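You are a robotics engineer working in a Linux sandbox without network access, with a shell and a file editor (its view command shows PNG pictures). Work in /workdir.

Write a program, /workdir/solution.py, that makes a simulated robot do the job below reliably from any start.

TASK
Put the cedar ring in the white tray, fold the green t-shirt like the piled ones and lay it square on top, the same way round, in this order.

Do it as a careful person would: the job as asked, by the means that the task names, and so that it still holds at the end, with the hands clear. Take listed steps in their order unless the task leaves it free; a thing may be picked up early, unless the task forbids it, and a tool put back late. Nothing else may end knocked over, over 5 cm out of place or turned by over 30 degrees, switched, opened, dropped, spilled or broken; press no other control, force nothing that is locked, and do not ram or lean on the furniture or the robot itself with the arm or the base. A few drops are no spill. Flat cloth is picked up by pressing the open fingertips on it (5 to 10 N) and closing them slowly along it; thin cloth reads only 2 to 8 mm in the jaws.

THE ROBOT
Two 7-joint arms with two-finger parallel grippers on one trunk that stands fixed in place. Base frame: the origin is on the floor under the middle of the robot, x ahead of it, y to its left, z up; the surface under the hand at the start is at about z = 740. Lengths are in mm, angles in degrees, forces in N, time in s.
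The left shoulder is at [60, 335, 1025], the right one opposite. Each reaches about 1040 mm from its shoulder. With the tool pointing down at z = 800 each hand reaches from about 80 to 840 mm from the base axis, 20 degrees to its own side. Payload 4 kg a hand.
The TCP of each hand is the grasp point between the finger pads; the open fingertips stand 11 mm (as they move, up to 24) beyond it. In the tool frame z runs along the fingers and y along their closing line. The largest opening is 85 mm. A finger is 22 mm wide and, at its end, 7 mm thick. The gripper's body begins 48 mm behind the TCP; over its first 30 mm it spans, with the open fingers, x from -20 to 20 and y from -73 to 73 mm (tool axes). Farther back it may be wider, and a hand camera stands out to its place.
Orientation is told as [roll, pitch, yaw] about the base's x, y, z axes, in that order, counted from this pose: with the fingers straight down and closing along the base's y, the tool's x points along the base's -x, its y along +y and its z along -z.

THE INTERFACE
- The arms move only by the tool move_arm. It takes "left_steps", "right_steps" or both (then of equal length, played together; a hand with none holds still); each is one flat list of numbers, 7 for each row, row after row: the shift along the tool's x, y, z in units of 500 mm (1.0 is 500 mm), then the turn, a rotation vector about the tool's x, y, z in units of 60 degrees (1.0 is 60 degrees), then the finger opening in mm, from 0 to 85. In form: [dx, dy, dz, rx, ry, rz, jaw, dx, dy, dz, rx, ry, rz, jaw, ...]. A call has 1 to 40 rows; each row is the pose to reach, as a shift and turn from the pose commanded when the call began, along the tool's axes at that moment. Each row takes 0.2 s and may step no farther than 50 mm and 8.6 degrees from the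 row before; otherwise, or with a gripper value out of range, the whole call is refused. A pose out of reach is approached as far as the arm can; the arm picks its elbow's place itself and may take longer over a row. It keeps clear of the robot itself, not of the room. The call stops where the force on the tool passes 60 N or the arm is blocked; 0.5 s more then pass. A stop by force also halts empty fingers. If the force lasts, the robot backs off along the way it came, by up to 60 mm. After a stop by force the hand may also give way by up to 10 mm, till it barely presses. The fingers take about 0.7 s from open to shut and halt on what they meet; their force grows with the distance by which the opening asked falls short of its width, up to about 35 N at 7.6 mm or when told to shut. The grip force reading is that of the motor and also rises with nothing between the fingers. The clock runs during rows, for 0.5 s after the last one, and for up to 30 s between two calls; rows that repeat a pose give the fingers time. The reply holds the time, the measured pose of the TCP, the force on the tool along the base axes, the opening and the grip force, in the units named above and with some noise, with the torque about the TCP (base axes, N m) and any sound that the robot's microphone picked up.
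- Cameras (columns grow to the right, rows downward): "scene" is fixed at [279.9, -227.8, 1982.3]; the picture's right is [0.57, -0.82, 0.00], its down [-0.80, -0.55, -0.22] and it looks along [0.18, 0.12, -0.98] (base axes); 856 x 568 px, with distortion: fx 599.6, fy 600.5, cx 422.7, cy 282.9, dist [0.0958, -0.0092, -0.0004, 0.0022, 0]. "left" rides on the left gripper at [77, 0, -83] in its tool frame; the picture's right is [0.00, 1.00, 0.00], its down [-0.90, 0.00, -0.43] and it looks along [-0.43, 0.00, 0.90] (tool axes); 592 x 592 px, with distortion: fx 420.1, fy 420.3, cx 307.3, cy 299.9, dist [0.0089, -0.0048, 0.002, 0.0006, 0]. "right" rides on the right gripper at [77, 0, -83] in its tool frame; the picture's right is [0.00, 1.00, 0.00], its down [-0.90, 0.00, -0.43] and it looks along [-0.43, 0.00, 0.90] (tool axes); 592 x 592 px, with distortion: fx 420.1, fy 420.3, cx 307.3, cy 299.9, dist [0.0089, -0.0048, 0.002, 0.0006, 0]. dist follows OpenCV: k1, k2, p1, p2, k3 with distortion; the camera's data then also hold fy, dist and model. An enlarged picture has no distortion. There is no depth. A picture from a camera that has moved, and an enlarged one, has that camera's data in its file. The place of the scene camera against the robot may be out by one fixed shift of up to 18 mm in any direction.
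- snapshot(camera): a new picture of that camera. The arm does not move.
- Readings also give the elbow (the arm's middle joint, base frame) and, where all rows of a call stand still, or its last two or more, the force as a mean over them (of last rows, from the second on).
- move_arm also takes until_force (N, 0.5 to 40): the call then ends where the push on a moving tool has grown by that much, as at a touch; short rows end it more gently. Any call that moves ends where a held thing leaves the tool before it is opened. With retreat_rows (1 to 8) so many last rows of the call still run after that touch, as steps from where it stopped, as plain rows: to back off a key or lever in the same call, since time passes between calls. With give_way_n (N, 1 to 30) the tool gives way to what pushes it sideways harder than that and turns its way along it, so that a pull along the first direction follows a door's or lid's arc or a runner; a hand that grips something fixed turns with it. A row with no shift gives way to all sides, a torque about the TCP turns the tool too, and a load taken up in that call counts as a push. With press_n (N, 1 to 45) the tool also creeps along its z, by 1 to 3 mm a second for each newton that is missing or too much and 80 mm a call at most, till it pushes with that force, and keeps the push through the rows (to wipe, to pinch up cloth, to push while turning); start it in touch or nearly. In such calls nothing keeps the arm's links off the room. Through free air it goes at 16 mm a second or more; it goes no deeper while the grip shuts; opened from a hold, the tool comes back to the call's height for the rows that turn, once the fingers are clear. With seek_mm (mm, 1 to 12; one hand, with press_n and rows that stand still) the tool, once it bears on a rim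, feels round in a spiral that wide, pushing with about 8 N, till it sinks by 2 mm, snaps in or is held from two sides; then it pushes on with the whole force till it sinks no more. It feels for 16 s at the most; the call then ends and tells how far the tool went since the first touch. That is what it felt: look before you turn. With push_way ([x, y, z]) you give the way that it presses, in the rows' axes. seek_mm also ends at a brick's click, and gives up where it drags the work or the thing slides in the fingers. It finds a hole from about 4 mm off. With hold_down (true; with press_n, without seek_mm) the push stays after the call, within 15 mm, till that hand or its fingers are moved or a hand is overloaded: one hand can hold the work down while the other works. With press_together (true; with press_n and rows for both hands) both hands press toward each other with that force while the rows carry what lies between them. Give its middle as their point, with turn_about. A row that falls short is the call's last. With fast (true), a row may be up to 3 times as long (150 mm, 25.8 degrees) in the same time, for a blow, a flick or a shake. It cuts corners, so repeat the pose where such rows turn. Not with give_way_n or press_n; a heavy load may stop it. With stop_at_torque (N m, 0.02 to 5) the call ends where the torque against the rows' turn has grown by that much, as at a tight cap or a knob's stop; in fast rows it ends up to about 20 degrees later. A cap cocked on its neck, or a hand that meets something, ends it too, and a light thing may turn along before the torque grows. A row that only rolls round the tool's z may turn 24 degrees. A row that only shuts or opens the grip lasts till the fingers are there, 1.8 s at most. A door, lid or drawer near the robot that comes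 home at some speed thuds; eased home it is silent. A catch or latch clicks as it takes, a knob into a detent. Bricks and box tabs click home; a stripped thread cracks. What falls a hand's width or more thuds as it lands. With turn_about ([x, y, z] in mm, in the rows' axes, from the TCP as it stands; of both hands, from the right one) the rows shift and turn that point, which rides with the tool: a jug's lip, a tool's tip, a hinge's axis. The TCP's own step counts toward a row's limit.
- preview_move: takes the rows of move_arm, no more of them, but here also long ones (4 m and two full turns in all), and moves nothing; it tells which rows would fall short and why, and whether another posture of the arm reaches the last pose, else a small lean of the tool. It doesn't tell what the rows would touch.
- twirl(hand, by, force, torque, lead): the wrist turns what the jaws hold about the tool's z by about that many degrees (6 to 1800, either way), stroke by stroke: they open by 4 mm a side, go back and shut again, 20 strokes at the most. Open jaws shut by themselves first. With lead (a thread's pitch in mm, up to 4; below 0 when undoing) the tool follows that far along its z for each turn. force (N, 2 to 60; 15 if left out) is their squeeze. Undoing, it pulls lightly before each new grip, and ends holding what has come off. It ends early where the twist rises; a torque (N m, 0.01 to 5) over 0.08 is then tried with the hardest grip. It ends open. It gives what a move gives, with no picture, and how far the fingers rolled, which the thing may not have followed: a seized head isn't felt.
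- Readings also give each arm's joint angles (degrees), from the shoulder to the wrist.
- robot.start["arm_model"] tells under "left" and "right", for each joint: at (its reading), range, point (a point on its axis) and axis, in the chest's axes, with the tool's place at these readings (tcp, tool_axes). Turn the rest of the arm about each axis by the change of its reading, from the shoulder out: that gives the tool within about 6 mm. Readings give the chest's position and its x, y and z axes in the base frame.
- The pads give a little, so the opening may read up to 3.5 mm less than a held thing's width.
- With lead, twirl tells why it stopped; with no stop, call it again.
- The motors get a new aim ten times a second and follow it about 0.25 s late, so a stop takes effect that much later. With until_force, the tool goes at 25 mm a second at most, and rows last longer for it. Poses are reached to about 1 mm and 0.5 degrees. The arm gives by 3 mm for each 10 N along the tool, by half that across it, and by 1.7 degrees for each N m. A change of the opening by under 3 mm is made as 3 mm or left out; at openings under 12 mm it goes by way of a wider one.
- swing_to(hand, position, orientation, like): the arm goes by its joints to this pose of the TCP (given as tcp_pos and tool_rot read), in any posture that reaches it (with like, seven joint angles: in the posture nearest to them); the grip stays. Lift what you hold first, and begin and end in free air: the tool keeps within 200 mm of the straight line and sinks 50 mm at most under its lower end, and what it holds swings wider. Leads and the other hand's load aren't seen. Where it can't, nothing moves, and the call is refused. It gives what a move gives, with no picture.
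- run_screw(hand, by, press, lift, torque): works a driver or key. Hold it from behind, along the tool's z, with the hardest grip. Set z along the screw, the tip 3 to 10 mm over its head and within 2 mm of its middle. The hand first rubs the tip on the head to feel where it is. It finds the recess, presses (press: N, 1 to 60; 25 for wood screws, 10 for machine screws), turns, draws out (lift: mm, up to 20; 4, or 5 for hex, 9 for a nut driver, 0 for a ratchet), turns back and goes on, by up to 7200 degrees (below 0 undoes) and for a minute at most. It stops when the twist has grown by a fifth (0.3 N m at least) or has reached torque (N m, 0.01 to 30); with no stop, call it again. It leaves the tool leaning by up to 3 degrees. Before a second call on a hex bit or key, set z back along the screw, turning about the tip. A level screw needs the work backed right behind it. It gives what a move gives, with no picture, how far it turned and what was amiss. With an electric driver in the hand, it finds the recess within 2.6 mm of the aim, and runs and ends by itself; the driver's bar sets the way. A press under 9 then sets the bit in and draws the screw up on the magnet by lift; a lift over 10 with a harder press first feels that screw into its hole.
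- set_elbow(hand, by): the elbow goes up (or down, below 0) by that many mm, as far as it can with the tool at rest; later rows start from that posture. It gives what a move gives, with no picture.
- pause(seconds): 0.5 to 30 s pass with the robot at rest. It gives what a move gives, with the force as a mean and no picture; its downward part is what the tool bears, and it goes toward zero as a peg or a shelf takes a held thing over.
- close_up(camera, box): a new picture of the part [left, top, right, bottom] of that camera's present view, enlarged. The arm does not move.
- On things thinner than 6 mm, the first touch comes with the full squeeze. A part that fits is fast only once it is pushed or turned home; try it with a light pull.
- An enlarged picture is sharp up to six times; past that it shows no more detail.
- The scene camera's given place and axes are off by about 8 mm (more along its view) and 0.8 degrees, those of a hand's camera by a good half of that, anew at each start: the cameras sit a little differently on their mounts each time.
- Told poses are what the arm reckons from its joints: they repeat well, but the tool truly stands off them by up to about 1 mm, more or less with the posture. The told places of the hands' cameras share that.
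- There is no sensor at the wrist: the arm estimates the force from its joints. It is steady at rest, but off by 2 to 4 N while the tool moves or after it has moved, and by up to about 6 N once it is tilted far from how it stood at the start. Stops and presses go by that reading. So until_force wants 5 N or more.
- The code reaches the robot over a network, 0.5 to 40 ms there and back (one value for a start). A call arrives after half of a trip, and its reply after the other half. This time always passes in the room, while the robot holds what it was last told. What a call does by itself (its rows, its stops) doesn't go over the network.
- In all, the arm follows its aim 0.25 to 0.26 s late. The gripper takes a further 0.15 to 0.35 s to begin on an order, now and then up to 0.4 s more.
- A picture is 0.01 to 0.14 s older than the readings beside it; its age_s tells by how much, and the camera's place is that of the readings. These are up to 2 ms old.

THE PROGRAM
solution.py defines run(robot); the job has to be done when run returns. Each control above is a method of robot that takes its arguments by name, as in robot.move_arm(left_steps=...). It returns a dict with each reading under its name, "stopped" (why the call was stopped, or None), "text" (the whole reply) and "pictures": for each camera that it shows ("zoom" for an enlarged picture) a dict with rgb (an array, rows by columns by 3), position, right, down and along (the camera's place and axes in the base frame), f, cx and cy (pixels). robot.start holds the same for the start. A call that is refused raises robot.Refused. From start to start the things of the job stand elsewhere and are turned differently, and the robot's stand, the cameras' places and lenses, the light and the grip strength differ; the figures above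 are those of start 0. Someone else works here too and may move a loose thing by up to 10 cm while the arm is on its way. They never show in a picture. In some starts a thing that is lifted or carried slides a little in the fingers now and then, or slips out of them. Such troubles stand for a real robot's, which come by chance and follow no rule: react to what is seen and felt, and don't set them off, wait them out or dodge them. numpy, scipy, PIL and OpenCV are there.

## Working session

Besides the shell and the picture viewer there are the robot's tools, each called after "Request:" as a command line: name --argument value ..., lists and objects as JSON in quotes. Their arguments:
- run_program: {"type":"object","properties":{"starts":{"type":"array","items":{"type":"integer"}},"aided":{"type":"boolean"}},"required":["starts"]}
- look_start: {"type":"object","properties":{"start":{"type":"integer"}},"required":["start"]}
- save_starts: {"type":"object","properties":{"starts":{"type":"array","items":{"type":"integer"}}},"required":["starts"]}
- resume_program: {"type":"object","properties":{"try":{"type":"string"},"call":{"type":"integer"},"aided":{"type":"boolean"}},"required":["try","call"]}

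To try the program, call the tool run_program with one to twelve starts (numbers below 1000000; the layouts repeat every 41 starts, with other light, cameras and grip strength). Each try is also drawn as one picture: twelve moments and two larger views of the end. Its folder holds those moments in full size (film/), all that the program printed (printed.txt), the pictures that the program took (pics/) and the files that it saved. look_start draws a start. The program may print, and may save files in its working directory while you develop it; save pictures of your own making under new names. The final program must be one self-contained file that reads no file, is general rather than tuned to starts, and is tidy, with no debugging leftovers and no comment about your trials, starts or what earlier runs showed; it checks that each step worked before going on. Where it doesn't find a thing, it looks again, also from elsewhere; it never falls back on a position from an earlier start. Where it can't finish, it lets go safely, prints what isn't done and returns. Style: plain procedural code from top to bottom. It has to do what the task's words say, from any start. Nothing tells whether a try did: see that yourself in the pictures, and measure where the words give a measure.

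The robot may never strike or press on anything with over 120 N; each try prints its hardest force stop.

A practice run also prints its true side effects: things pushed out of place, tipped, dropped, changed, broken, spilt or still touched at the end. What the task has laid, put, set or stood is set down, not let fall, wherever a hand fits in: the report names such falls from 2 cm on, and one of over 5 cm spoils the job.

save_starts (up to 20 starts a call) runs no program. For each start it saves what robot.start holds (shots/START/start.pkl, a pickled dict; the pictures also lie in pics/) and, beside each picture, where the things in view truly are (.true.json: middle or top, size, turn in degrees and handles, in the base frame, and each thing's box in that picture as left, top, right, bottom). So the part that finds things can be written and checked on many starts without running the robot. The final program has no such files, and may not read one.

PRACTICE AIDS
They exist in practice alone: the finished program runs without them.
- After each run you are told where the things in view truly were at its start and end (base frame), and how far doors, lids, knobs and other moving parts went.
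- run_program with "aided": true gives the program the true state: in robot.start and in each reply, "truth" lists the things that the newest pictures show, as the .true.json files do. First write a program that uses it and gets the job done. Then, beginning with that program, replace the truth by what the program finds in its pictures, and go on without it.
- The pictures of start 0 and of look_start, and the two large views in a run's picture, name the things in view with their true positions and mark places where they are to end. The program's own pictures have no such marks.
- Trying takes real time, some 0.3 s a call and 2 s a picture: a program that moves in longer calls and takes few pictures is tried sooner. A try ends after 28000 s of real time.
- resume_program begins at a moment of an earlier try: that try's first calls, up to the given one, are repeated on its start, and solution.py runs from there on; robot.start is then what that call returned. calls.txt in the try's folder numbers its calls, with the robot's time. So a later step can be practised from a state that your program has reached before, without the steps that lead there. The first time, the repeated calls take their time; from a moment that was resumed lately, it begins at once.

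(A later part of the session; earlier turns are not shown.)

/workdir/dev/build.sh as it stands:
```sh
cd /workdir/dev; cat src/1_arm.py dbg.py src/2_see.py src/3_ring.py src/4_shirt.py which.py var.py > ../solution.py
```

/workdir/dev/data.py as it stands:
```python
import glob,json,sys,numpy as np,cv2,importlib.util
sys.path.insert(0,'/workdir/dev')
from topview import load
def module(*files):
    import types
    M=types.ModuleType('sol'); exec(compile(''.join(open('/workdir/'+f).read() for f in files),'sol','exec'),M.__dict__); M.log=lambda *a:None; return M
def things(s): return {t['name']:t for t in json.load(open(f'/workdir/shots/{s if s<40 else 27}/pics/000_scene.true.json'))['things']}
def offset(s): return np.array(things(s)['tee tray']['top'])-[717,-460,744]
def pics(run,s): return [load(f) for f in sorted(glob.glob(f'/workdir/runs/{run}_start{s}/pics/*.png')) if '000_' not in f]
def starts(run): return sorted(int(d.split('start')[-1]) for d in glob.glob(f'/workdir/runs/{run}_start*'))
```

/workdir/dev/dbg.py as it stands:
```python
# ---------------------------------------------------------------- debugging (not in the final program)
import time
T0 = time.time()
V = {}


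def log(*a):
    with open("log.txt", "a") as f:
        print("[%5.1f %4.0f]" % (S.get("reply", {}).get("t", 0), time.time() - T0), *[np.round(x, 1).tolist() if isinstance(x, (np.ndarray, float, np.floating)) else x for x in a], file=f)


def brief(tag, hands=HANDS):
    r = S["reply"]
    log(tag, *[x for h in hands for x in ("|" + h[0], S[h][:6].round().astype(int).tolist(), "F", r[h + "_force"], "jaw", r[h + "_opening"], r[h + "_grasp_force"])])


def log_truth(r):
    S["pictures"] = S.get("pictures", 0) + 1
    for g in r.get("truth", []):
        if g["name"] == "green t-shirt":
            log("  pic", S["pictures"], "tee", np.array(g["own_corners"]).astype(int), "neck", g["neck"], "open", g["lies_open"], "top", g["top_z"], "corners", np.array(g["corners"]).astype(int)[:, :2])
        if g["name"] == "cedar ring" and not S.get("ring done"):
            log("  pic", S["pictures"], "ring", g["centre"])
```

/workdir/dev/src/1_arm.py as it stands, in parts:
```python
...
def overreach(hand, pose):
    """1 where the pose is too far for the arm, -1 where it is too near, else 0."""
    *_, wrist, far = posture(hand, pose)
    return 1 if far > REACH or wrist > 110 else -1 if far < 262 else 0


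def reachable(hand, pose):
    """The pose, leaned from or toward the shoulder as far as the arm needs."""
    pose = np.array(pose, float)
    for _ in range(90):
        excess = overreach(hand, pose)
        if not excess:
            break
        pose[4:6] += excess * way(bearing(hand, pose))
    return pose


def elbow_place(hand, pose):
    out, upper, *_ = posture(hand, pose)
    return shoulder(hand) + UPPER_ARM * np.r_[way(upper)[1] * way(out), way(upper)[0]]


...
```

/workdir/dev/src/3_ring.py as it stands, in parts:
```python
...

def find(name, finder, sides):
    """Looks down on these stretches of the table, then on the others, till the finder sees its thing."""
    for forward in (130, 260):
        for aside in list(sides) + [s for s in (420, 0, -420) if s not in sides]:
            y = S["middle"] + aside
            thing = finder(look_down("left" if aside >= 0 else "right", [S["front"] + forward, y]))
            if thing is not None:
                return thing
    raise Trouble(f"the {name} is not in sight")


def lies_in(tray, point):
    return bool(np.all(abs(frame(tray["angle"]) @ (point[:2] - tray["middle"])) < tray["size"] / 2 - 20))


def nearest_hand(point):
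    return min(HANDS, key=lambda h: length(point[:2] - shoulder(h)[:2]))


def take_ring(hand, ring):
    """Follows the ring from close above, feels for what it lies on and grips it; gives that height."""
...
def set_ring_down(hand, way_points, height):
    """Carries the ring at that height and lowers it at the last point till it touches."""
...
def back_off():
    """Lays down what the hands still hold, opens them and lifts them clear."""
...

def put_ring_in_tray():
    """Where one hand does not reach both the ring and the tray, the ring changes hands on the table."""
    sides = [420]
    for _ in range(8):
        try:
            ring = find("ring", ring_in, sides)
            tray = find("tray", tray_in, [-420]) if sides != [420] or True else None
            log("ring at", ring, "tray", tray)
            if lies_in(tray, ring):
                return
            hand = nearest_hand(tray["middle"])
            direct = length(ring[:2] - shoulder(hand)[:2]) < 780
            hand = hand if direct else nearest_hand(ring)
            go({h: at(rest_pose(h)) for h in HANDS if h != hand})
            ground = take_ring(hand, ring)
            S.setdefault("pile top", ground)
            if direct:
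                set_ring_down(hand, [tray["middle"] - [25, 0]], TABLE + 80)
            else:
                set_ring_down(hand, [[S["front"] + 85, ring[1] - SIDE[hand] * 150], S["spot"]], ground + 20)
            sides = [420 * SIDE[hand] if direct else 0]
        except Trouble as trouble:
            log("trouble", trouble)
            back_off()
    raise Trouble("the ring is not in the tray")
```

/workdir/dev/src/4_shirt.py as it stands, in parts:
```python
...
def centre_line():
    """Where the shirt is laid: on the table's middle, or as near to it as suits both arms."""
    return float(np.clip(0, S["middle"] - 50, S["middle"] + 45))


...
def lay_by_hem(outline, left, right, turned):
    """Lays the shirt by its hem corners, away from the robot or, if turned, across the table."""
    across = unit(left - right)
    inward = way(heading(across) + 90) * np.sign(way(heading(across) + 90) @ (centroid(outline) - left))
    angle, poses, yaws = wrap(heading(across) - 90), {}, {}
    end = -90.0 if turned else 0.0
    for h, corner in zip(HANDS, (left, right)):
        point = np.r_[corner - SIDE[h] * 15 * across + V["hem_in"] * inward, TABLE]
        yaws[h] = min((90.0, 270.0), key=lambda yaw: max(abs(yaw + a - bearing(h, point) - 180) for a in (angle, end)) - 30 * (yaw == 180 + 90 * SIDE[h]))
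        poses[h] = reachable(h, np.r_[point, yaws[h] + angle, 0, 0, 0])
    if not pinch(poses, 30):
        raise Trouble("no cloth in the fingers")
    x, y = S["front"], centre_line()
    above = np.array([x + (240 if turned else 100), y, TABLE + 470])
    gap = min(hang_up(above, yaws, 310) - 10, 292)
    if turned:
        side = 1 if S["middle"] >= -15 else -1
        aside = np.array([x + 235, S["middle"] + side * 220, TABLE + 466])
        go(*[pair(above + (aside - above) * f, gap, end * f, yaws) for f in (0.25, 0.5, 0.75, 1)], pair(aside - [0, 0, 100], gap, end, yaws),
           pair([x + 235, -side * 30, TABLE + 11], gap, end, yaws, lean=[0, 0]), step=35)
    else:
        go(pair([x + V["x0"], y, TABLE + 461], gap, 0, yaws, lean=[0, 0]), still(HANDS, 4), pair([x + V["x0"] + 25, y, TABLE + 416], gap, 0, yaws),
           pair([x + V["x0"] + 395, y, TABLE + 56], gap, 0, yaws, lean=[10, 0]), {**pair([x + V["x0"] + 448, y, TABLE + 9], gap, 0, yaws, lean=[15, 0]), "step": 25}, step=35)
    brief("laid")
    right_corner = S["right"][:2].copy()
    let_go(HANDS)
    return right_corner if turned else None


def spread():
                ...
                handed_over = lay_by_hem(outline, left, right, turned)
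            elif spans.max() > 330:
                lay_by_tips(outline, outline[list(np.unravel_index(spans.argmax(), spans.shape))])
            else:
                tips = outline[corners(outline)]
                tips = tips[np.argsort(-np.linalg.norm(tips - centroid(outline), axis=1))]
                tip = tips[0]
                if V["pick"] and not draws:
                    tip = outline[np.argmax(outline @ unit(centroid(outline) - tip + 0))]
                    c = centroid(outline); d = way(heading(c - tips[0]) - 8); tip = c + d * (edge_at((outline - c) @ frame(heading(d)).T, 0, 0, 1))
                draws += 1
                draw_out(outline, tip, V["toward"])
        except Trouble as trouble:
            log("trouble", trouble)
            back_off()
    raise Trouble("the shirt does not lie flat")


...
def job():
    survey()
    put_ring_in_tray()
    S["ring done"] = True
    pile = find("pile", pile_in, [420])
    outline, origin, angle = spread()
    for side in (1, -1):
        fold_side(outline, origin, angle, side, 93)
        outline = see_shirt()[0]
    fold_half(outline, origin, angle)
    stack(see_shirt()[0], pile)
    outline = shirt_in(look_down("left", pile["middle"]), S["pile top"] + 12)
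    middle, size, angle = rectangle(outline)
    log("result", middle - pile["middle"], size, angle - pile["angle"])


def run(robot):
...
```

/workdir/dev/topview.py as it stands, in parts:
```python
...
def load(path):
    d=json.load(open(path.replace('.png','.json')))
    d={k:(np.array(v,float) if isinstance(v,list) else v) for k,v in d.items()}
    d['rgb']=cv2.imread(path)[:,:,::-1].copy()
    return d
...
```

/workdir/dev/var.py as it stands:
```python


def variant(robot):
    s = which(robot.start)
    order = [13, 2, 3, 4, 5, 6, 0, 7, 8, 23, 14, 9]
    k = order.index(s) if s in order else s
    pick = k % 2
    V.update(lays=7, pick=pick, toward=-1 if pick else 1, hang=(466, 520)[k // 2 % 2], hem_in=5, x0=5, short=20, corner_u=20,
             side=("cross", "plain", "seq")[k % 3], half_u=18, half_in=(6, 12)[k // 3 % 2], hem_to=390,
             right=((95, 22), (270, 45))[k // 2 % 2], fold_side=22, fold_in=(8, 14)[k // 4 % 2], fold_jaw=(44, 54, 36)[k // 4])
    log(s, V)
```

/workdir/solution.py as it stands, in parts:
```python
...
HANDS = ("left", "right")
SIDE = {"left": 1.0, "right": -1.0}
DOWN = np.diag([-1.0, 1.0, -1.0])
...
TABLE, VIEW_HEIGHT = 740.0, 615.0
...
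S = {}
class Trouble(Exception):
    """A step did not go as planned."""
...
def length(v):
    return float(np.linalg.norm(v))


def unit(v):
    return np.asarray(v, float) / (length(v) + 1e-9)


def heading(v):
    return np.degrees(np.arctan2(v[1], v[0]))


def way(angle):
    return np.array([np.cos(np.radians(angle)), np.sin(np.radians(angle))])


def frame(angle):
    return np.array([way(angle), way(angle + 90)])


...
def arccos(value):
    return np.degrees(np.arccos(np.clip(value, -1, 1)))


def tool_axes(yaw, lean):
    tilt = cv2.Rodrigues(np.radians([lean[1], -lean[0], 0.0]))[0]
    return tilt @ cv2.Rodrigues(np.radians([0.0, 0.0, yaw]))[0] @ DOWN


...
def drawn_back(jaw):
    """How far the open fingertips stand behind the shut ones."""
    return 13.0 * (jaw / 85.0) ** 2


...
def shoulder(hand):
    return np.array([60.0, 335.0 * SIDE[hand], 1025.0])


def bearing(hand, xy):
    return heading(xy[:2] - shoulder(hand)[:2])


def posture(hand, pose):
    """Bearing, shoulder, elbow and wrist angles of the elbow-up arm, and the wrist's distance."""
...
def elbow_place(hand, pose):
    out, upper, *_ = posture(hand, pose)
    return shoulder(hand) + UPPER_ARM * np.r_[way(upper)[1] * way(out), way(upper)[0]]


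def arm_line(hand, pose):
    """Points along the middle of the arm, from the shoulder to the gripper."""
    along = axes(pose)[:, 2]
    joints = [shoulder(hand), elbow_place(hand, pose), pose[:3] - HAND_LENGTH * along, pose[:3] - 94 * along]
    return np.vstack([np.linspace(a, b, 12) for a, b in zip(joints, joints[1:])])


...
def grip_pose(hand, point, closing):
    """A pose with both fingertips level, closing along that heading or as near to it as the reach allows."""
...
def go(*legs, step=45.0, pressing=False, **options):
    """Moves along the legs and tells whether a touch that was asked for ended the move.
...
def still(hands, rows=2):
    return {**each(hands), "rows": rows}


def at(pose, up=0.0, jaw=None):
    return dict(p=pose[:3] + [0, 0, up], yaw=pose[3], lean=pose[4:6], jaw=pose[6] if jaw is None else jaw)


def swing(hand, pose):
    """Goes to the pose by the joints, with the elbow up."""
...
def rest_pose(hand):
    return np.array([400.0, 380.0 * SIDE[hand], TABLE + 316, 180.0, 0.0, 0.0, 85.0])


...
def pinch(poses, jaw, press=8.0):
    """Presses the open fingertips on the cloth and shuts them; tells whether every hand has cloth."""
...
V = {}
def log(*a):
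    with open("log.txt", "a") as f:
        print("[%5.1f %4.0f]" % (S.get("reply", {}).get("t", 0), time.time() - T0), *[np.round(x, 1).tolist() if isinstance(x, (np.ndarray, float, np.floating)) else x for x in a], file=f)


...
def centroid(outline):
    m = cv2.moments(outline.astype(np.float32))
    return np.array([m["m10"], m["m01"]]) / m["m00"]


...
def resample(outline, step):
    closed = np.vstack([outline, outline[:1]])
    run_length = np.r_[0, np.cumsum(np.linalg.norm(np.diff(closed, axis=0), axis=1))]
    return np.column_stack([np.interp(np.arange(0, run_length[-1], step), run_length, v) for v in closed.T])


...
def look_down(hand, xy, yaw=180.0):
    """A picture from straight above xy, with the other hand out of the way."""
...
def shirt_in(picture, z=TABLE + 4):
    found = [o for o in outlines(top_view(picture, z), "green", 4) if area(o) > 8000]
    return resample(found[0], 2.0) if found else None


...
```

```bash
cd /workdir/dev/src
python - <<'E'
s=open('3_ring.py').read()
a=s.index('def find(name'); b=s.index('def lies_in')
s=s[:a]+'''def find(name, finder, first):
    """Looks down on the stretch of the table first mm left of its middle, then on the others, till the finder sees its thing."""
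    for forward in (130, 260):
        for aside in sorted((440, 0, -440), key=lambda a: abs(a - first)):
            thing = finder(look_down("left" if aside >= 0 else "right", [S["front"] + forward, S["middle"] + aside]))
            if thing is not None:
                return thing
    raise Trouble(f"the {name} is not in sight")


'''+s[b:]
a=s.index('def put_ring_in_tray')
s=s[:a]+'''def put_ring_in_tray():
    """Where one hand does not reach both the ring and the tray, the ring changes hands on the table."""
    tray, aside = find("tray", tray_in, -440), 440
    for _ in range(8):
        try:
            ring = find("ring", ring_in, aside)
            aside, hand = ring[1] - S["middle"], nearest_hand(tray["middle"])
            direct = length((ring - shoulder(hand))[:2]) < 700 or nearest_hand(ring) == hand
            log("ring at", ring, direct)
            if direct:
                tray = find("tray", tray_in, tray["middle"][1] - S["middle"])
                if lies_in(tray, ring):
                    return
            else:
                hand = nearest_hand(ring)
            go({h: at(rest_pose(h)) for h in HANDS if h != hand})
            ground = take_ring(hand, ring)
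            if direct:
                set_ring_down(hand, [tray["middle"] - [25, 0]], TABLE + 80)
            else:
                set_ring_down(hand, [[S["front"] + 85, ring[1] - SIDE[hand] * 150], S["spot"]], ground + 20)
            aside = S[hand][1] - S["middle"]
        except Trouble as trouble:
            log("trouble", trouble)
            back_off()
    raise Trouble("the ring is not in the tray")


def measure_pile():
    """Finds the pile and feels how high it is."""
    S["pile top"] = TABLE + 40
    middle = find("pile", pile_in, 440)["middle"]
    hand = nearest_hand(middle)
    pose = grip_pose(hand, np.r_[middle, TABLE], 90)
    go({hand: at(pose, 200, 40)}, {hand: at(pose, 100, 40)}, still([hand]))
    if not go({hand: at(pose, 0, 40)}, step=5, until_force=6):
        raise Trouble("the pile is not felt where it shows")
    S["pile top"] = S[hand][2] + drawn_back(40)
    log("pile top", S["pile top"])
    go({hand: at(pose, 200, 40)})
    return find("pile", pile_in, middle[1] - S["middle"])


'''
open('3_ring.py','w').write(s)
s=open('4_shirt.py').read()
s=s.replace('''    pile = find("pile", pile_in, [420])
''','''    pile = measure_pile()
''')
a=s.index('        point = np.r_[corner - SIDE[h] * 15'); b=s.index('    if not pinch(poses, 30):')
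s=s[:a]+'''        pose = grip_pose(h, np.r_[corner, TABLE], heading(inward))
        sideways = (way(pose[3]) @ inward) ** 2
        pose[:2] += (5 + 10 * sideways) * inward - (15 - 10 * sideways) * SIDE[h] * across
        yaws[h] = min(pose[3] - angle + np.array([-180, 0, 180]), key=lambda yaw: max(abs(yaw + a - bearing(h, corner) - 180) for a in (angle, end)))
        poses[h] = np.r_[pose[:3], yaws[h] + angle, pose[4:]]
'''+s[b:]
s=s.replace('''                    tip = outline[np.argmax(outline @ unit(centroid(outline) - tip + 0))]
''','')
open('4_shirt.py','w').write(s)
E
sh ../build.sh; cd ..
cat > mock.py <<'E'
"""Kinematic stand-in: checks limits and arm clearance along all rows."""
import sys, numpy as np
from scipy.spatial.transform import Rotation as Rot
class Mock:
    class Refused(Exception): pass
    def __init__(s,M,start):
        s.M=M; s.start=start; s.t=0; s.n=0; s.grip=3
        s.P={h:np.array(start[h+'_tcp_pos'],float) for h in M.HANDS}
        s.R={h:Rot.from_euler('xyz',start[h+'_tool_rot'],degrees=True).as_matrix()@M.DOWN for h in M.HANDS}
        s.J={h:85. for h in M.HANDS}
    def pose(s,h):
        M=s.M; R=s.R[h]; lean=M.unit(R[:2,2])*M.arccos(-R[2,2]); yaw=-M.heading((M.tool_axes(0.,lean).T@R)[:2,0])
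        return np.r_[s.P[h]+24*R[:,2],yaw,lean,0]
    def reply(s):
        r={'stopped':None,'t':s.t,'text':''}
        for h in s.M.HANDS:
            r[h+'_tcp_pos']=s.P[h].tolist(); r[h+'_tool_rot']=Rot.from_matrix(s.R[h]@s.M.DOWN.T).as_euler('xyz',degrees=True).tolist()
            r[h+'_force']=[0,0,0]; r[h+'_opening']=max(s.J[h],s.grip); r[h+'_grasp_force']=0; r[h+'_joint angles']=[0]*7; r[h+'_elbow']=s.M.elbow_place(h,s.pose(h)).tolist()
        return r
    def check(s):
        M=s.M; Q={h:s.pose(h) for h in M.HANDS}; w=[]
        L={h:np.vstack([M.arm_line(h,Q[h]),np.linspace(s.P[h]-100*s.R[h][:,2],s.P[h]-100*s.R[h][:,2]+55*s.R[h][:,0],4)]) for h in Q}
        c=M.cdist(*L.values()).min()
        if c<112: w.append(('clear',round(c)))
        for h in Q:
            out,up,el,wr,far=M.posture(h,Q[h])
            if far>722 or far<255: w.append((h+' far',round(far)))
            if wr>113: w.append((h+' q6',round(wr)))
            x=s.R[h][:,0]; z=s.R[h][:,2]; n=np.r_[M.way(out+90),0]; ax=np.cross(z,n)
            q7=np.degrees(np.arctan2(x@n,x@ax/np.linalg.norm(ax)))
            if abs(q7)>160: w.append((h+' q7',round(q7)))
        return w
    def move_arm(s,left_steps=None,right_steps=None,**k):
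        rows={h:np.reshape(v,(-1,7)) for h,v in (('left',left_steps),('right',right_steps)) if v}
        P0=dict(s.P); R0=dict(s.R); worst={}; stop=None
        for i in range(len(next(iter(rows.values())))):
            for h,r in rows.items():
                p=P0[h]+R0[h]@r[i,:3]*500; R=R0[h]@Rot.from_rotvec(r[i,3:6]*60,degrees=True).as_matrix()
                assert np.linalg.norm(p-s.P[h])<=50.0 and np.degrees(Rot.from_matrix(s.R[h].T@R).magnitude())<=8.6 and 0<=r[i,6]<=85,(h,i)
                s.P[h],s.R[h],s.J[h]=p,R,r[i,6]
            s.t+=0.2
            for key,v in s.check():
                if key not in worst or (v<worst[key][0] if key=='clear' or v<300 and 'far' in key else abs(v)>abs(worst[key][0])): worst[key]=(v,i,s.pose('left').round().astype(int).tolist()[:6],s.pose('right').round().astype(int).tolist()[:6])
            if 'until_force' in k and i>=(5 if len(rows)==1 else 1): stop='as much as was asked'; break
        s.t+=0.5; s.n+=1
        f=sys._getframe(2); where=f.f_code.co_name+'<'+f.f_back.f_code.co_name
        for key,v in worst.items(): print('  ',where,key,v)
        return dict(s.reply(),stopped=stop)
    def swing_to(s,hand,position,orientation,like):
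        s.P[hand]=np.array(position); s.R[hand]=Rot.from_euler('xyz',orientation,degrees=True).as_matrix()@s.M.DOWN; s.t+=6
        return s.reply()
    def snapshot(s,camera):
        r=s.reply(); r['pictures']={camera:dict(position=np.zeros(3),right=np.zeros(3),down=np.zeros(3))}; return r
E
cat > m7.py <<'E'
import pickle,os
from data import *
from mock import Mock
REF=module('solution.py')
def real(run,s,k):
    REF.S.clear(); p=[p for p in pics(run,s) if p['position'][2]>1250][k]; p['camera']='left'
    return REF.shirt_in(p)-offset(s)[:2]
heapA,heapB,cone,tee=real('011',1,1),real('011',7,1),real('009',13,0),real('009',13,1)
for s in map(int,sys.argv[1:]):
    M=module('solution.py'); st=pickle.load(open(f'/workdir/shots/{s}/start.pkl','rb')); o=offset(s); print(s,o)
    M.log=lambda *a: print('    LOG',*a) if a[0] in('trouble',) else None
    r=Mock(M,st); o2=o[:2]
    def survey():
        for h in M.HANDS[::-1]: M.swing(h,M.rest_pose(h))
        M.look_down('left',(420,50)); [M.look_down('left',o2+[508,4],y) for y in (90.,180.)]
        M.S.update(front=335+o[0],back=833+o[0],middle=o[1]-17,spot=np.array([o[0]+420,-150+o[1]/2])); r.grip=48
    M.survey=survey
    rings=iter([o+[485,455,782]]*2+[np.array([o[0]+420,-150+o[1]/2,740])]*2+[o+[690,-460,744]])
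    M.ring_in=lambda p:next(rings)
    M.tray_in=lambda p:dict(middle=o2+[717,-460],size=np.array([220,290]),angle=0)
    def pile_in(p): r.grip=3; M.S['pile top']=782; return dict(middle=o2+[482,460],size=np.array([211,175]),angle=1)
    M.pile_in=pile_in
    def shape(clip=(-300,300),u0=0,origin=None,a=180):
        p=M.resample(M.SHIRT,2.); p[:,1]=np.clip(p[:,1],*clip); p[:,0]=np.maximum(p[:,0],u0); return M.resample(p@M.frame(a)+(origin if origin is not None else [o[0]+795,M.centre_line()]),2.)
    def seq():
        yield (heapB if s in (0,7,8,9,14) else heapA)+o2,None
        yield cone+o2,None
        yield tee+o2,None
        yield shape(),np.zeros(2)
        side=1 if o[1]>=0 else -1
        yield shape(origin=[o[0]+570,-side*35],a=90*side),None
        yield shape(),None
        if M.V['side']=='seq': yield shape((-300,160)),None
        yield shape((-300,95)),None
        if M.V['side']=='seq': yield shape((-160,95)),None
        yield shape((-95,95)),None
        yield shape((-95,95),210),None
    it=seq()
    def see(): M.look_down('left',[M.S['front']+150,M.S['middle']]); return next(it)
    M.see_shirt=see; M.shirt_in=lambda *a: shape((-95,95),210)
    M.run(r); print('  time',round(r.t),r.n,M.V['side'],M.V['right'])
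E
python m7.py 13 2 3 4 5 6 0 7 8 23 14 9
```

```text
13 [0. 0. 0.]
  time 260 95 cross (95, 22)
2 [-50.   0.   0.]
  time 257 95 plain (95, 22)
3 [-100.  100.    0.]
  time 287 111 seq (270, 45)
4 [-100.  150.    0.]
  time 259 95 cross (270, 45)
5 [  0. 100.   0.]
  time 261 95 plain (95, 22)
6 [-50. -50.   0.]
  time 288 111 seq (95, 22)
0 [  0. -50.   0.]
  time 255 94 cross (270, 45)
7 [-50. 150.   0.]
  time 256 94 plain (270, 45)
8 [ 50. 150.   0.]
   stack<job right far (787, 39, [634, 685, 1057, 91, 9, 5], [636, 539, 1057, 96, 58, 110])
   stack<job right far (1188, 9, [634, 685, 1057, 91, 9, 5], [636, 539, 1057, 96, -80, -140])
   stack<job right q6 (126, 9, [634, 685, 1057, 91, 9, 5], [636, 539, 1057, 96, -80, -140])
   stack<job right far (1379, 8, [634, 685, 1056, 91, 9, 5], [636, 539, 1056, 96, -42, -80])
   stack<job right q6 (175, 8, [634, 685, 1056, 91, 9, 5], [636, 539, 1056, 96, -42, -80])
   stack<job clear (32, 11, [634, 685, 1056, 91, 9, 5], [636, 539, 1056, 96, -29, -60])
   stack<job right far (1168, 26, [632, 685, 992, 91, 6, 4], [635, 539, 992, 96, -84, -146])
   stack<job clear (93, 2, [638, 685, 1034, 91, 7, 4], [641, 539, 1034, 96, 4, 6])
   stack<job right q6 (123, 26, [632, 685, 992, 91, 6, 4], [635, 539, 992, 96, -84, -146])
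  time 309 113 seq (95, 22)
23 [ 50. 100.   0.]
  time 263 95 cross (95, 22)
14 [50.  0.  0.]
  time 258 94 plain (270, 45)
9 [50. 50.  0.]
  time 287 110 seq (270, 45)
```

```bash
cd /workdir/dev/src
python - <<'E'
s=open('1_arm.py').read()
a=s.index('    pose = np.array(pose, float)\n    for _ in range(90):'); b=s.index('def elbow_place')
s=s[:a]+'''    pose = np.array(pose, float)
    stretched = way(bearing(hand, pose)) * arccos(unit(shoulder(hand) - pose[:3])[2])
    for _ in range(120):
        excess = overreach(hand, pose)
        if not excess or length(stretched - pose[4:6]) < 1:
            break
        pose[4:6] += excess * unit(stretched - pose[4:6])
    return pose


'''+s[b:]
open('1_arm.py','w').write(s)
E
sh ../build.sh; cd ..; python m7.py 8 23 9 7
```

```text
8 [ 50. 150.   0.]
  time 291 110 seq (95, 22)
23 [ 50. 100.   0.]
  time 263 95 cross (95, 22)
9 [50. 50.  0.]
  time 287 110 seq (270, 45)
7 [-50. 150.   0.]
  time 255 94 plain (270, 45)
```

Request:
run_program --starts '[13,2,3,4,5,6,0,7,8,23,14,9]' --aided true

```text
start 13: the program ran to its end; ended at 284 s after 118 calls; force stops 0; side effects: none; picture: runs/012_start13/film.png
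truly, at the start (base frame, mm): cedar ring middle [485.0, 455.0, 790.0], turned -81.0 degrees; tee tray top [717.0, -460.0, 744.0], turned -90.0 degrees; green t-shirt middle [568.0, 4.0, 772.0], its own corners (two of the hem, then the upper outer ends) [[489.0, 0.0, 741.0], [561.0, 9.0, 741.0], [617.0, -94.0, 741.0], [513.0, 81.0, 741.0]], the middle of its top edge [652.0, -18.0, 745.0], 20% lying open; folded orange t-shirt middle [486.0, 460.0, 771.0], turned -89.0 degrees; folded red t-shirt middle [485.0, 452.0, 750.0], turned -91.0 degrees; blue shorts middle [721.0, 430.0, 775.0], its own corners (two of the hem, then the upper outer ends) [[672.0, 446.0, 745.0], [714.0, 330.0, 745.0], [755.0, 379.0, 745.0], [752.0, 423.0, 745.0]], the middle of its top edge [815.0, 459.0, 749.0], 26% lying open; tub middle [717.0, 430.0, 777.0], turned -90.0 degrees
truly, at the end (base frame, mm): cedar ring middle [700.0, -469.0, 752.0], turned -75.0 degrees; tee tray top [717.0, -460.0, 744.0], turned -90.0 degrees; green t-shirt middle [661.0, 25.0, 745.0], its own corners (two of the hem, then the upper outer ends) [[624.0, -27.0, 742.0], [762.0, -237.0, 742.0], [457.0, -100.0, 748.0], [747.0, 275.0, 755.0]], the middle of its top edge [537.0, 146.0, 742.0], 72% lying open; candelabra leaflet middle [929.0, -275.0, 873.0], turned -90.0 degrees; box leaflet middle [932.0, 245.0, 873.0], turned -91.0 degrees; blue shorts middle [731.0, 456.0, 774.0], its own corners (two of the hem, then the upper outer ends) [[681.0, 472.0, 745.0], [725.0, 355.0, 745.0], [765.0, 404.0, 745.0], [762.0, 450.0, 745.0]], the middle of its top edge [825.0, 485.0, 749.0], 26% lying open; tub middle [726.0, 455.0, 777.0], turned -90.0 degrees; white tray middle [717.0, -460.0, 765.0], turned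 -90.0 degrees; folded orange t-shirt middle [486.0, 460.0, 771.0], turned -89.0 degrees; folded red t-shirt middle [485.0, 452.0, 750.0], turned -91.0 degrees; brush middle [520.0, -485.0, 784.0], turned -88.0 degrees; folded grey shorts middle [486.0, -482.0, 763.0], turned -89.0 degrees; folded black shorts middle [473.0, -492.0, 747.0], turned -91.0 degrees

start 2: the program ran to its end; ended at 276 s after 107 calls; force stops 0; side effects: none; picture: runs/012_start2/film.png
truly, at the start (base frame, mm): cedar ring middle [435.0, 455.0, 790.0], turned -81.0 degrees; tee tray top [667.0, -460.0, 744.0], turned -90.0 degrees; green t-shirt middle [518.0, 4.0, 772.0], its own corners (two of the hem, then the upper outer ends) [[439.0, -1.0, 741.0], [511.0, 8.0, 741.0], [567.0, -94.0, 741.0], [463.0, 81.0, 741.0]], the middle of its top edge [602.0, -18.0, 745.0], 20% lying open; folded orange t-shirt middle [436.0, 460.0, 771.0], turned -89.0 degrees; folded red t-shirt middle [435.0, 452.0, 750.0], turned -91.0 degrees
truly, at the end (base frame, mm): cedar ring middle [647.0, -460.0, 752.0], turned -75.0 degrees; tee tray top [667.0, -460.0, 744.0], turned -90.0 degrees; green t-shirt middle [413.0, 464.0, 793.0], its own corners (two of the hem, then the upper outer ends) [[529.0, 564.0, 773.0], [516.0, 352.0, 779.0], [410.0, 495.0, 798.0], [441.0, 431.0, 786.0]], the middle of its top edge [514.0, 459.0, 794.0], 31% lying open; cedar block middle [395.0, -485.0, 779.0], turned -73.0 degrees; brush middle [470.0, -485.0, 784.0], turned -88.0 degrees; folded grey shorts middle [436.0, -482.0, 763.0], turned -89.0 degrees; folded black shorts middle [423.0, -492.0, 747.0], turned -91.0 degrees; white tray middle [667.0, -460.0, 765.0], turned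 -90.0 degrees

start 3: the program ran to its end; ended at 314 s after 124 calls; force stops 0; side effects: none; picture: runs/012_start3/film.png
truly, at the start (base frame, mm): cedar ring middle [385.0, 555.0, 790.0], turned -81.0 degrees; tee tray top [617.0, -360.0, 744.0], turned -90.0 degrees; green t-shirt middle [468.0, 104.0, 772.0], its own corners (two of the hem, then the upper outer ends) [[389.0, 100.0, 741.0], [461.0, 109.0, 741.0], [517.0, 6.0, 741.0], [413.0, 181.0, 741.0]], the middle of its top edge [552.0, 82.0, 745.0], 20% lying open; blue shorts middle [621.0, 530.0, 775.0], its own corners (two of the hem, then the upper outer ends) [[572.0, 546.0, 745.0], [614.0, 430.0, 745.0], [655.0, 478.0, 745.0], [652.0, 523.0, 745.0]], the middle of its top edge [715.0, 559.0, 749.0], 26% lying open; folded orange t-shirt middle [386.0, 560.0, 771.0], turned -89.0 degrees; tub middle [617.0, 530.0, 777.0], turned -90.0 degrees; folded red t-shirt middle [385.0, 552.0, 750.0], turned -91.0 degrees; box leaflet middle [829.0, 345.0, 873.0], turned -90.0 degrees
truly, at the end (base frame, mm): cedar ring middle [595.0, -359.0, 752.0], turned -75.0 degrees; tee tray top [617.0, -364.0, 744.0], turned -90.0 degrees; green t-shirt middle [356.0, 565.0, 789.0], its own corners (two of the hem, then the upper outer ends) [[451.0, 691.0, 731.0], [477.0, 456.0, 780.0], [342.0, 566.0, 790.0], [393.0, 560.0, 787.0]], the middle of its top edge [457.0, 567.0, 788.0], 34% lying open; brush middle [420.0, -385.0, 784.0], turned -88.0 degrees; cedar block middle [345.0, -385.0, 779.0], turned -73.0 degrees; folded grey shorts middle [386.0, -382.0, 763.0], turned -89.0 degrees; folded black shorts middle [373.0, -392.0, 747.0], turned -91.0 degrees; white tray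 middle [617.0, -364.0, 765.0], turned -90.0 degrees

start 4: the program ran to its end; ended at 300 s after 119 calls; force stops 0; side effects: none; picture: runs/012_start4/film.png
truly, at the start (base frame, mm): cedar ring middle [385.0, 605.0, 790.0], turned -81.0 degrees; tee tray top [617.0, -310.0, 744.0], turned -90.0 degrees; green t-shirt middle [468.0, 154.0, 772.0], its own corners (two of the hem, then the upper outer ends) [[389.0, 150.0, 741.0], [461.0, 159.0, 741.0], [517.0, 56.0, 741.0], [413.0, 231.0, 741.0]], the middle of its top edge [552.0, 132.0, 745.0], 20% lying open; folded orange t-shirt middle [386.0, 610.0, 771.0], turned -89.0 degrees; blue shorts middle [621.0, 580.0, 775.0], its own corners (two of the hem, then the upper outer ends) [[572.0, 596.0, 745.0], [614.0, 480.0, 745.0], [655.0, 528.0, 745.0], [652.0, 573.0, 745.0]], the middle of its top edge [715.0, 609.0, 749.0], 26% lying open; folded red t-shirt middle [385.0, 602.0, 750.0], turned -91.0 degrees; tub middle [617.0, 580.0, 777.0], turned -90.0 degrees; box leaflet middle [829.0, 395.0, 873.0], turned -90.0 degrees; brush middle [420.0, -335.0, 784.0], turned -88.0 degrees; cedar block middle [345.0, -335.0, 779.0], turned -73.0 degrees
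truly, at the end (base frame, mm): cedar ring middle [597.0, -319.0, 752.0], turned -76.0 degrees; tee tray top [616.0, -327.0, 744.0], turned -91.0 degrees; green t-shirt middle [363.0, 614.0, 795.0], its own corners (two of the hem, then the upper outer ends) [[463.0, 708.0, 779.0], [454.0, 520.0, 791.0], [397.0, 609.0, 794.0], [419.0, 668.0, 803.0]], the middle of its top edge [465.0, 611.0, 784.0], 28% lying open; brush middle [420.0, -335.0, 784.0], turned -88.0 degrees; cedar block middle [345.0, -335.0, 779.0], turned -73.0 degrees; folded grey shorts middle [386.0, -332.0, 763.0], turned -89.0 degrees; folded black shorts middle [373.0, -342.0, 747.0], turned -91.0 degrees; white tray middle [616.0, -327.0, 765.0], turned -91.0 degrees

start 5: the program ran to its end; ended at 271 s after 108 calls; force stops 0; side effects: kid tee is still touched; picture: runs/012_start5/film.png
truly, at the start (base frame, mm): cedar ring middle [485.0, 555.0, 790.0], turned -81.0 degrees; tee tray top [717.0, -360.0, 744.0], turned -90.0 degrees; green t-shirt middle [568.0, 104.0, 772.0], its own corners (two of the hem, then the upper outer ends) [[489.0, 99.0, 741.0], [561.0, 108.0, 741.0], [617.0, 6.0, 741.0], [513.0, 181.0, 741.0]], the middle of its top edge [652.0, 82.0, 745.0], 20% lying open; folded orange t-shirt middle [486.0, 560.0, 771.0], turned -89.0 degrees; folded red t-shirt middle [485.0, 552.0, 750.0], turned -91.0 degrees; blue shorts middle [721.0, 529.0, 775.0], its own corners (two of the hem, then the upper outer ends) [[672.0, 546.0, 745.0], [714.0, 430.0, 745.0], [755.0, 478.0, 745.0], [752.0, 523.0, 745.0]], the middle of its top edge [815.0, 559.0, 749.0], 26% lying open
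truly, at the end (base frame, mm): cedar ring middle [699.0, -361.0, 752.0], turned -76.0 degrees; tee tray top [717.0, -360.0, 744.0], turned -90.0 degrees; green t-shirt middle [575.0, 565.0, 986.0], its own corners (two of the hem, then the upper outer ends) [[557.0, 632.0, 860.0], [560.0, 499.0, 868.0], [574.0, 519.0, 995.0], [577.0, 580.0, 935.0]], the middle of its top edge [596.0, 564.0, 881.0], 10% lying open; folded orange t-shirt middle [486.0, 560.0, 771.0], turned -89.0 degrees; blue shorts middle [721.0, 529.0, 775.0], its own corners (two of the hem, then the upper outer ends) [[672.0, 546.0, 745.0], [714.0, 430.0, 745.0], [755.0, 478.0, 745.0], [752.0, 523.0, 745.0]], the middle of its top edge [815.0, 559.0, 749.0], 26% lying open; folded red t-shirt middle [485.0, 552.0, 750.0], turned -91.0 degrees; tub middle [717.0, 530.0, 777.0], turned -90.0 degrees; box leaflet middle [929.0, 345.0, 873.0], turned -90.0 degrees

start 6: the program ran to its end; ended at 300 s after 121 calls; force stops 0; side effects: none; picture: runs/012_start6/film.png
truly, at the start (base frame, mm): cedar ring middle [435.0, 405.0, 790.0], turned -81.0 degrees; tee tray top [667.0, -510.0, 744.0], turned -90.0 degrees; green t-shirt middle [518.0, -46.0, 772.0], its own corners (two of the hem, then the upper outer ends) [[439.0, -51.0, 741.0], [511.0, -42.0, 741.0], [567.0, -144.0, 741.0], [463.0, 31.0, 741.0]], the middle of its top edge [602.0, -68.0, 745.0], 20% lying open; folded orange t-shirt middle [436.0, 410.0, 771.0], turned -89.0 degrees; folded red t-shirt middle [435.0, 402.0, 750.0], turned -91.0 degrees; cedar block middle [395.0, -535.0, 779.0], turned -73.0 degrees; blue shorts middle [671.0, 379.0, 775.0], its own corners (two of the hem, then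 the upper outer ends) [[622.0, 396.0, 745.0], [664.0, 280.0, 745.0], [705.0, 328.0, 745.0], [702.0, 373.0, 745.0]], the middle of its top edge [765.0, 409.0, 749.0], 26% lying open; brush middle [470.0, -535.0, 784.0], turned -88.0 degrees
truly, at the end (base frame, mm): cedar ring middle [644.0, -518.0, 752.0], turned -74.0 degrees; tee tray top [667.0, -510.0, 744.0], turned -90.0 degrees; green t-shirt middle [400.0, 409.0, 793.0], its own corners (two of the hem, then the upper outer ends) [[496.0, 507.0, 753.0], [448.0, 310.0, 759.0], [409.0, 426.0, 794.0], [421.0, 377.0, 786.0]], the middle of its top edge [503.0, 403.0, 790.0], 30% lying open; cedar block middle [395.0, -535.0, 779.0], turned -73.0 degrees; brush middle [470.0, -535.0, 784.0], turned -88.0 degrees; folded grey shorts middle [436.0, -532.0, 763.0], turned -89.0 degrees; folded black shorts middle [423.0, -542.0, 747.0], turned -91.0 degrees; white tray middle [667.0, -510.0, 765.0], turned -90.0 degrees

start 0: the program ran to its end; ended at 256 s after 104 calls; force stops 0; side effects: none; picture: runs/012_start0/film.png
truly, at the start (base frame, mm): cedar ring middle [485.0, 405.0, 790.0], turned -81.0 degrees; tee tray top [717.0, -510.0, 744.0], turned -90.0 degrees; green t-shirt middle [562.0, -64.0, 772.0], its own corners (two of the hem, then the upper outer ends) [[641.0, -60.0, 741.0], [569.0, -69.0, 741.0], [513.0, 34.0, 741.0], [617.0, -141.0, 741.0]], the middle of its top edge [478.0, -42.0, 745.0], 20% lying open; folded orange t-shirt middle [486.0, 410.0, 771.0], turned -89.0 degrees; folded red t-shirt middle [485.0, 402.0, 750.0], turned -91.0 degrees; blue shorts middle [721.0, 379.0, 775.0], its own corners (two of the hem, then the upper outer ends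) [[672.0, 396.0, 745.0], [714.0, 280.0, 745.0], [755.0, 328.0, 745.0], [752.0, 373.0, 745.0]], the middle of its top edge [815.0, 409.0, 749.0], 26% lying open; tub middle [717.0, 380.0, 777.0], turned -90.0 degrees; cedar block middle [445.0, -535.0, 779.0], turned -73.0 degrees
truly, at the end (base frame, mm): cedar ring middle [698.0, -508.0, 752.0], turned -75.0 degrees; tee tray top [717.0, -510.0, 744.0], turned -90.0 degrees; green t-shirt middle [585.0, -23.0, 745.0], its own corners (two of the hem, then the upper outer ends) [[806.0, 126.0, 762.0], [790.0, -166.0, 757.0], [465.0, -242.0, 750.0], [503.0, 139.0, 741.0]], the middle of its top edge [392.0, -5.0, 743.0], 91% lying open; box leaflet middle [929.0, 195.0, 873.0], turned -90.0 degrees; candelabra leaflet middle [929.0, -325.0, 873.0], turned -90.0 degrees; blue shorts middle [721.0, 379.0, 775.0], its own corners (two of the hem, then the upper outer ends) [[672.0, 396.0, 745.0], [714.0, 280.0, 745.0], [755.0, 328.0, 745.0], [752.0, 373.0, 745.0]], the middle of its top edge [815.0, 409.0, 749.0], 26% lying open; tub middle [717.0, 380.0, 777.0], turned -90.0 degrees; white tray middle [717.0, -510.0, 765.0], turned -90.0 degrees; folded orange t-shirt middle [486.0, 410.0, 771.0], turned -89.0 degrees; folded red t-shirt middle [485.0, 402.0, 750.0], turned -91.0 degrees

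start 7: the program ran to its end; ended at 260 s after 105 calls; force stops 1, the hardest at 61 N; side effects: none; picture: runs/012_start7/film.png
truly, at the start (base frame, mm): cedar ring middle [435.0, 605.0, 790.0], turned -81.0 degrees; tee tray top [667.0, -310.0, 744.0], turned -90.0 degrees; green t-shirt middle [512.0, 136.0, 772.0], its own corners (two of the hem, then the upper outer ends) [[591.0, 140.0, 741.0], [519.0, 131.0, 741.0], [463.0, 234.0, 741.0], [567.0, 59.0, 741.0]], the middle of its top edge [428.0, 158.0, 745.0], 20% lying open
truly, at the end (base frame, mm): cedar ring middle [682.0, -310.0, 752.0], turned -77.0 degrees; tee tray top [698.0, -311.0, 744.0], turned -90.0 degrees; green t-shirt middle [394.0, 613.0, 797.0], its own corners (two of the hem, then the upper outer ends) [[485.0, 704.0, 779.0], [478.0, 550.0, 784.0], [406.0, 611.0, 805.0], [435.0, 615.0, 800.0]], the middle of its top edge [502.0, 592.0, 783.0], 29% lying open; cedar block middle [395.0, -335.0, 779.0], turned -73.0 degrees; brush middle [470.0, -335.0, 784.0], turned -88.0 degrees; folded grey shorts middle [436.0, -332.0, 763.0], turned -89.0 degrees; folded black shorts middle [423.0, -342.0, 747.0], turned -91.0 degrees; white tray middle [698.0, -311.0, 765.0], turned -90.0 degrees

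start 8: the program ran to its end; ended at 337 s after 129 calls; force stops 0; side effects: none; picture: runs/012_start8/film.png
truly, at the start (base frame, mm): cedar ring middle [535.0, 605.0, 790.0], turned -81.0 degrees; tee tray top [767.0, -310.0, 744.0], turned -90.0 degrees; green t-shirt middle [612.0, 136.0, 772.0], its own corners (two of the hem, then the upper outer ends) [[691.0, 140.0, 741.0], [619.0, 131.0, 741.0], [563.0, 234.0, 741.0], [667.0, 59.0, 741.0]], the middle of its top edge [528.0, 158.0, 745.0], 20% lying open; folded orange t-shirt middle [536.0, 610.0, 771.0], turned -89.0 degrees; folded red t-shirt middle [535.0, 602.0, 750.0], turned -91.0 degrees; cedar block middle [495.0, -335.0, 779.0], turned -73.0 degrees; brush middle [570.0, -335.0, 784.0], turned -88.0 degrees; folded grey shorts middle [536.0, -332.0, 763.0], turned -89.0 degrees; folded black shorts middle [523.0, -342.0, 747.0], turned -91.0 degrees
truly, at the end (base frame, mm): cedar ring middle [745.0, -340.0, 752.0], turned -77.0 degrees; tee tray top [766.0, -327.0, 744.0], turned -90.0 degrees; green t-shirt middle [518.0, 619.0, 789.0], its own corners (two of the hem, then the upper outer ends) [[628.0, 710.0, 751.0], [617.0, 533.0, 796.0], [522.0, 612.0, 787.0], [571.0, 678.0, 786.0]], the middle of its top edge [610.0, 605.0, 800.0], 33% lying open; cedar block middle [495.0, -335.0, 779.0], turned -73.0 degrees; brush middle [570.0, -335.0, 784.0], turned -88.0 degrees; folded grey shorts middle [536.0, -332.0, 763.0], turned -89.0 degrees; folded black shorts middle [523.0, -342.0, 747.0], turned -91.0 degrees

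start 23: the program ran to its end; ended at 328 s after 145 calls; force stops 0; side effects: none; picture: runs/012_start23/film.png
truly, at the start (base frame, mm): cedar ring middle [535.0, 555.0, 790.0], turned -81.0 degrees; tee tray top [767.0, -360.0, 744.0], turned -90.0 degrees; green t-shirt middle [618.0, 104.0, 772.0], its own corners (two of the hem, then the upper outer ends) [[539.0, 99.0, 741.0], [611.0, 108.0, 741.0], [667.0, 6.0, 741.0], [563.0, 181.0, 741.0]], the middle of its top edge [702.0, 82.0, 745.0], 20% lying open; folded orange t-shirt middle [536.0, 560.0, 771.0], turned -89.0 degrees; cedar block middle [495.0, -385.0, 779.0], turned -73.0 degrees; folded red t-shirt middle [535.0, 552.0, 750.0], turned -91.0 degrees; folded grey shorts middle [536.0, -382.0, 763.0], turned -89.0 degrees; brush middle [570.0, -385.0, 784.0], turned -88.0 degrees; folded black shorts middle [523.0, -392.0, 747.0], turned -91.0 degrees
truly, at the end (base frame, mm): cedar ring middle [766.0, -362.0, 752.0], turned -77.0 degrees; tee tray top [790.0, -363.0, 744.0], turned -92.0 degrees; green t-shirt middle [521.0, 559.0, 791.0], its own corners (two of the hem, then the upper outer ends) [[609.0, 664.0, 747.0], [571.0, 458.0, 753.0], [571.0, 524.0, 799.0], [580.0, 588.0, 802.0]], the middle of its top edge [631.0, 569.0, 783.0], 34% lying open; cedar block middle [495.0, -385.0, 779.0], turned -73.0 degrees; brush middle [570.0, -385.0, 784.0], turned -88.0 degrees; folded grey shorts middle [536.0, -382.0, 763.0], turned -89.0 degrees; folded black shorts middle [523.0, -392.0, 747.0], turned -91.0 degrees

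start 14: the program ran to its end; ended at 269 s after 102 calls; force stops 0; side effects: none; picture: runs/012_start14/film.png
truly, at the start (base frame, mm): cedar ring middle [535.0, 455.0, 790.0], turned -81.0 degrees; tee tray top [767.0, -460.0, 744.0], turned -90.0 degrees; green t-shirt middle [612.0, -14.0, 772.0], its own corners (two of the hem, then the upper outer ends) [[691.0, -10.0, 741.0], [619.0, -19.0, 741.0], [563.0, 84.0, 741.0], [667.0, -91.0, 741.0]], the middle of its top edge [528.0, 8.0, 745.0], 20% lying open; folded orange t-shirt middle [536.0, 460.0, 771.0], turned -89.0 degrees; cedar block middle [495.0, -485.0, 779.0], turned -73.0 degrees; folded red t-shirt middle [535.0, 452.0, 750.0], turned -91.0 degrees; folded grey shorts middle [536.0, -482.0, 763.0], turned -89.0 degrees
truly, at the end (base frame, mm): cedar ring middle [749.0, -450.0, 752.0], turned -75.0 degrees; tee tray top [767.0, -460.0, 744.0], turned -90.0 degrees; green t-shirt middle [517.0, 467.0, 792.0], its own corners (two of the hem, then the upper outer ends) [[612.0, 568.0, 751.0], [597.0, 364.0, 790.0], [532.0, 479.0, 796.0], [570.0, 483.0, 786.0]], the middle of its top edge [630.0, 453.0, 784.0], 31% lying open; cedar block middle [495.0, -485.0, 779.0], turned -73.0 degrees; folded grey shorts middle [536.0, -482.0, 763.0], turned -89.0 degrees; brush middle [570.0, -485.0, 784.0], turned -88.0 degrees; folded black shorts middle [523.0, -492.0, 747.0], turned -91.0 degrees

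start 9: the program ran to its end; ended at 290 s after 118 calls; force stops 0; side effects: none; picture: runs/012_start9/film.png
truly, at the start (base frame, mm): cedar ring middle [535.0, 505.0, 790.0], turned -81.0 degrees; tee tray top [767.0, -410.0, 744.0], turned -90.0 degrees; green t-shirt middle [612.0, 36.0, 772.0], its own corners (two of the hem, then the upper outer ends) [[691.0, 40.0, 741.0], [619.0, 31.0, 741.0], [563.0, 134.0, 741.0], [667.0, -41.0, 741.0]], the middle of its top edge [528.0, 58.0, 745.0], 20% lying open; brush middle [570.0, -435.0, 784.0], turned -88.0 degrees; cedar block middle [495.0, -435.0, 779.0], turned -73.0 degrees; folded grey shorts middle [536.0, -432.0, 763.0], turned -89.0 degrees; folded black shorts middle [523.0, -442.0, 747.0], turned -91.0 degrees
truly, at the end (base frame, mm): cedar ring middle [751.0, -415.0, 752.0], turned -75.0 degrees; tee tray top [767.0, -414.0, 744.0], turned -90.0 degrees; green t-shirt middle [537.0, 520.0, 789.0], its own corners (two of the hem, then the upper outer ends) [[606.0, 632.0, 741.0], [593.0, 418.0, 778.0], [602.0, 479.0, 797.0], [578.0, 566.0, 796.0]], the middle of its top edge [639.0, 533.0, 783.0], 34% lying open; folded orange t-shirt middle [536.0, 510.0, 771.0], turned -89.0 degrees; folded red t-shirt middle [535.0, 502.0, 750.0], turned -91.0 degrees; tub middle [767.0, 480.0, 777.0], turned -90.0 degrees; blue shorts middle [771.0, 479.0, 775.0], its own corners (two of the hem, then the upper outer ends) [[722.0, 496.0, 745.0], [764.0, 380.0, 745.0], [805.0, 428.0, 745.0], [802.0, 473.0, 745.0]], the middle of its top edge [865.0, 509.0, 749.0], 26% lying open
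```

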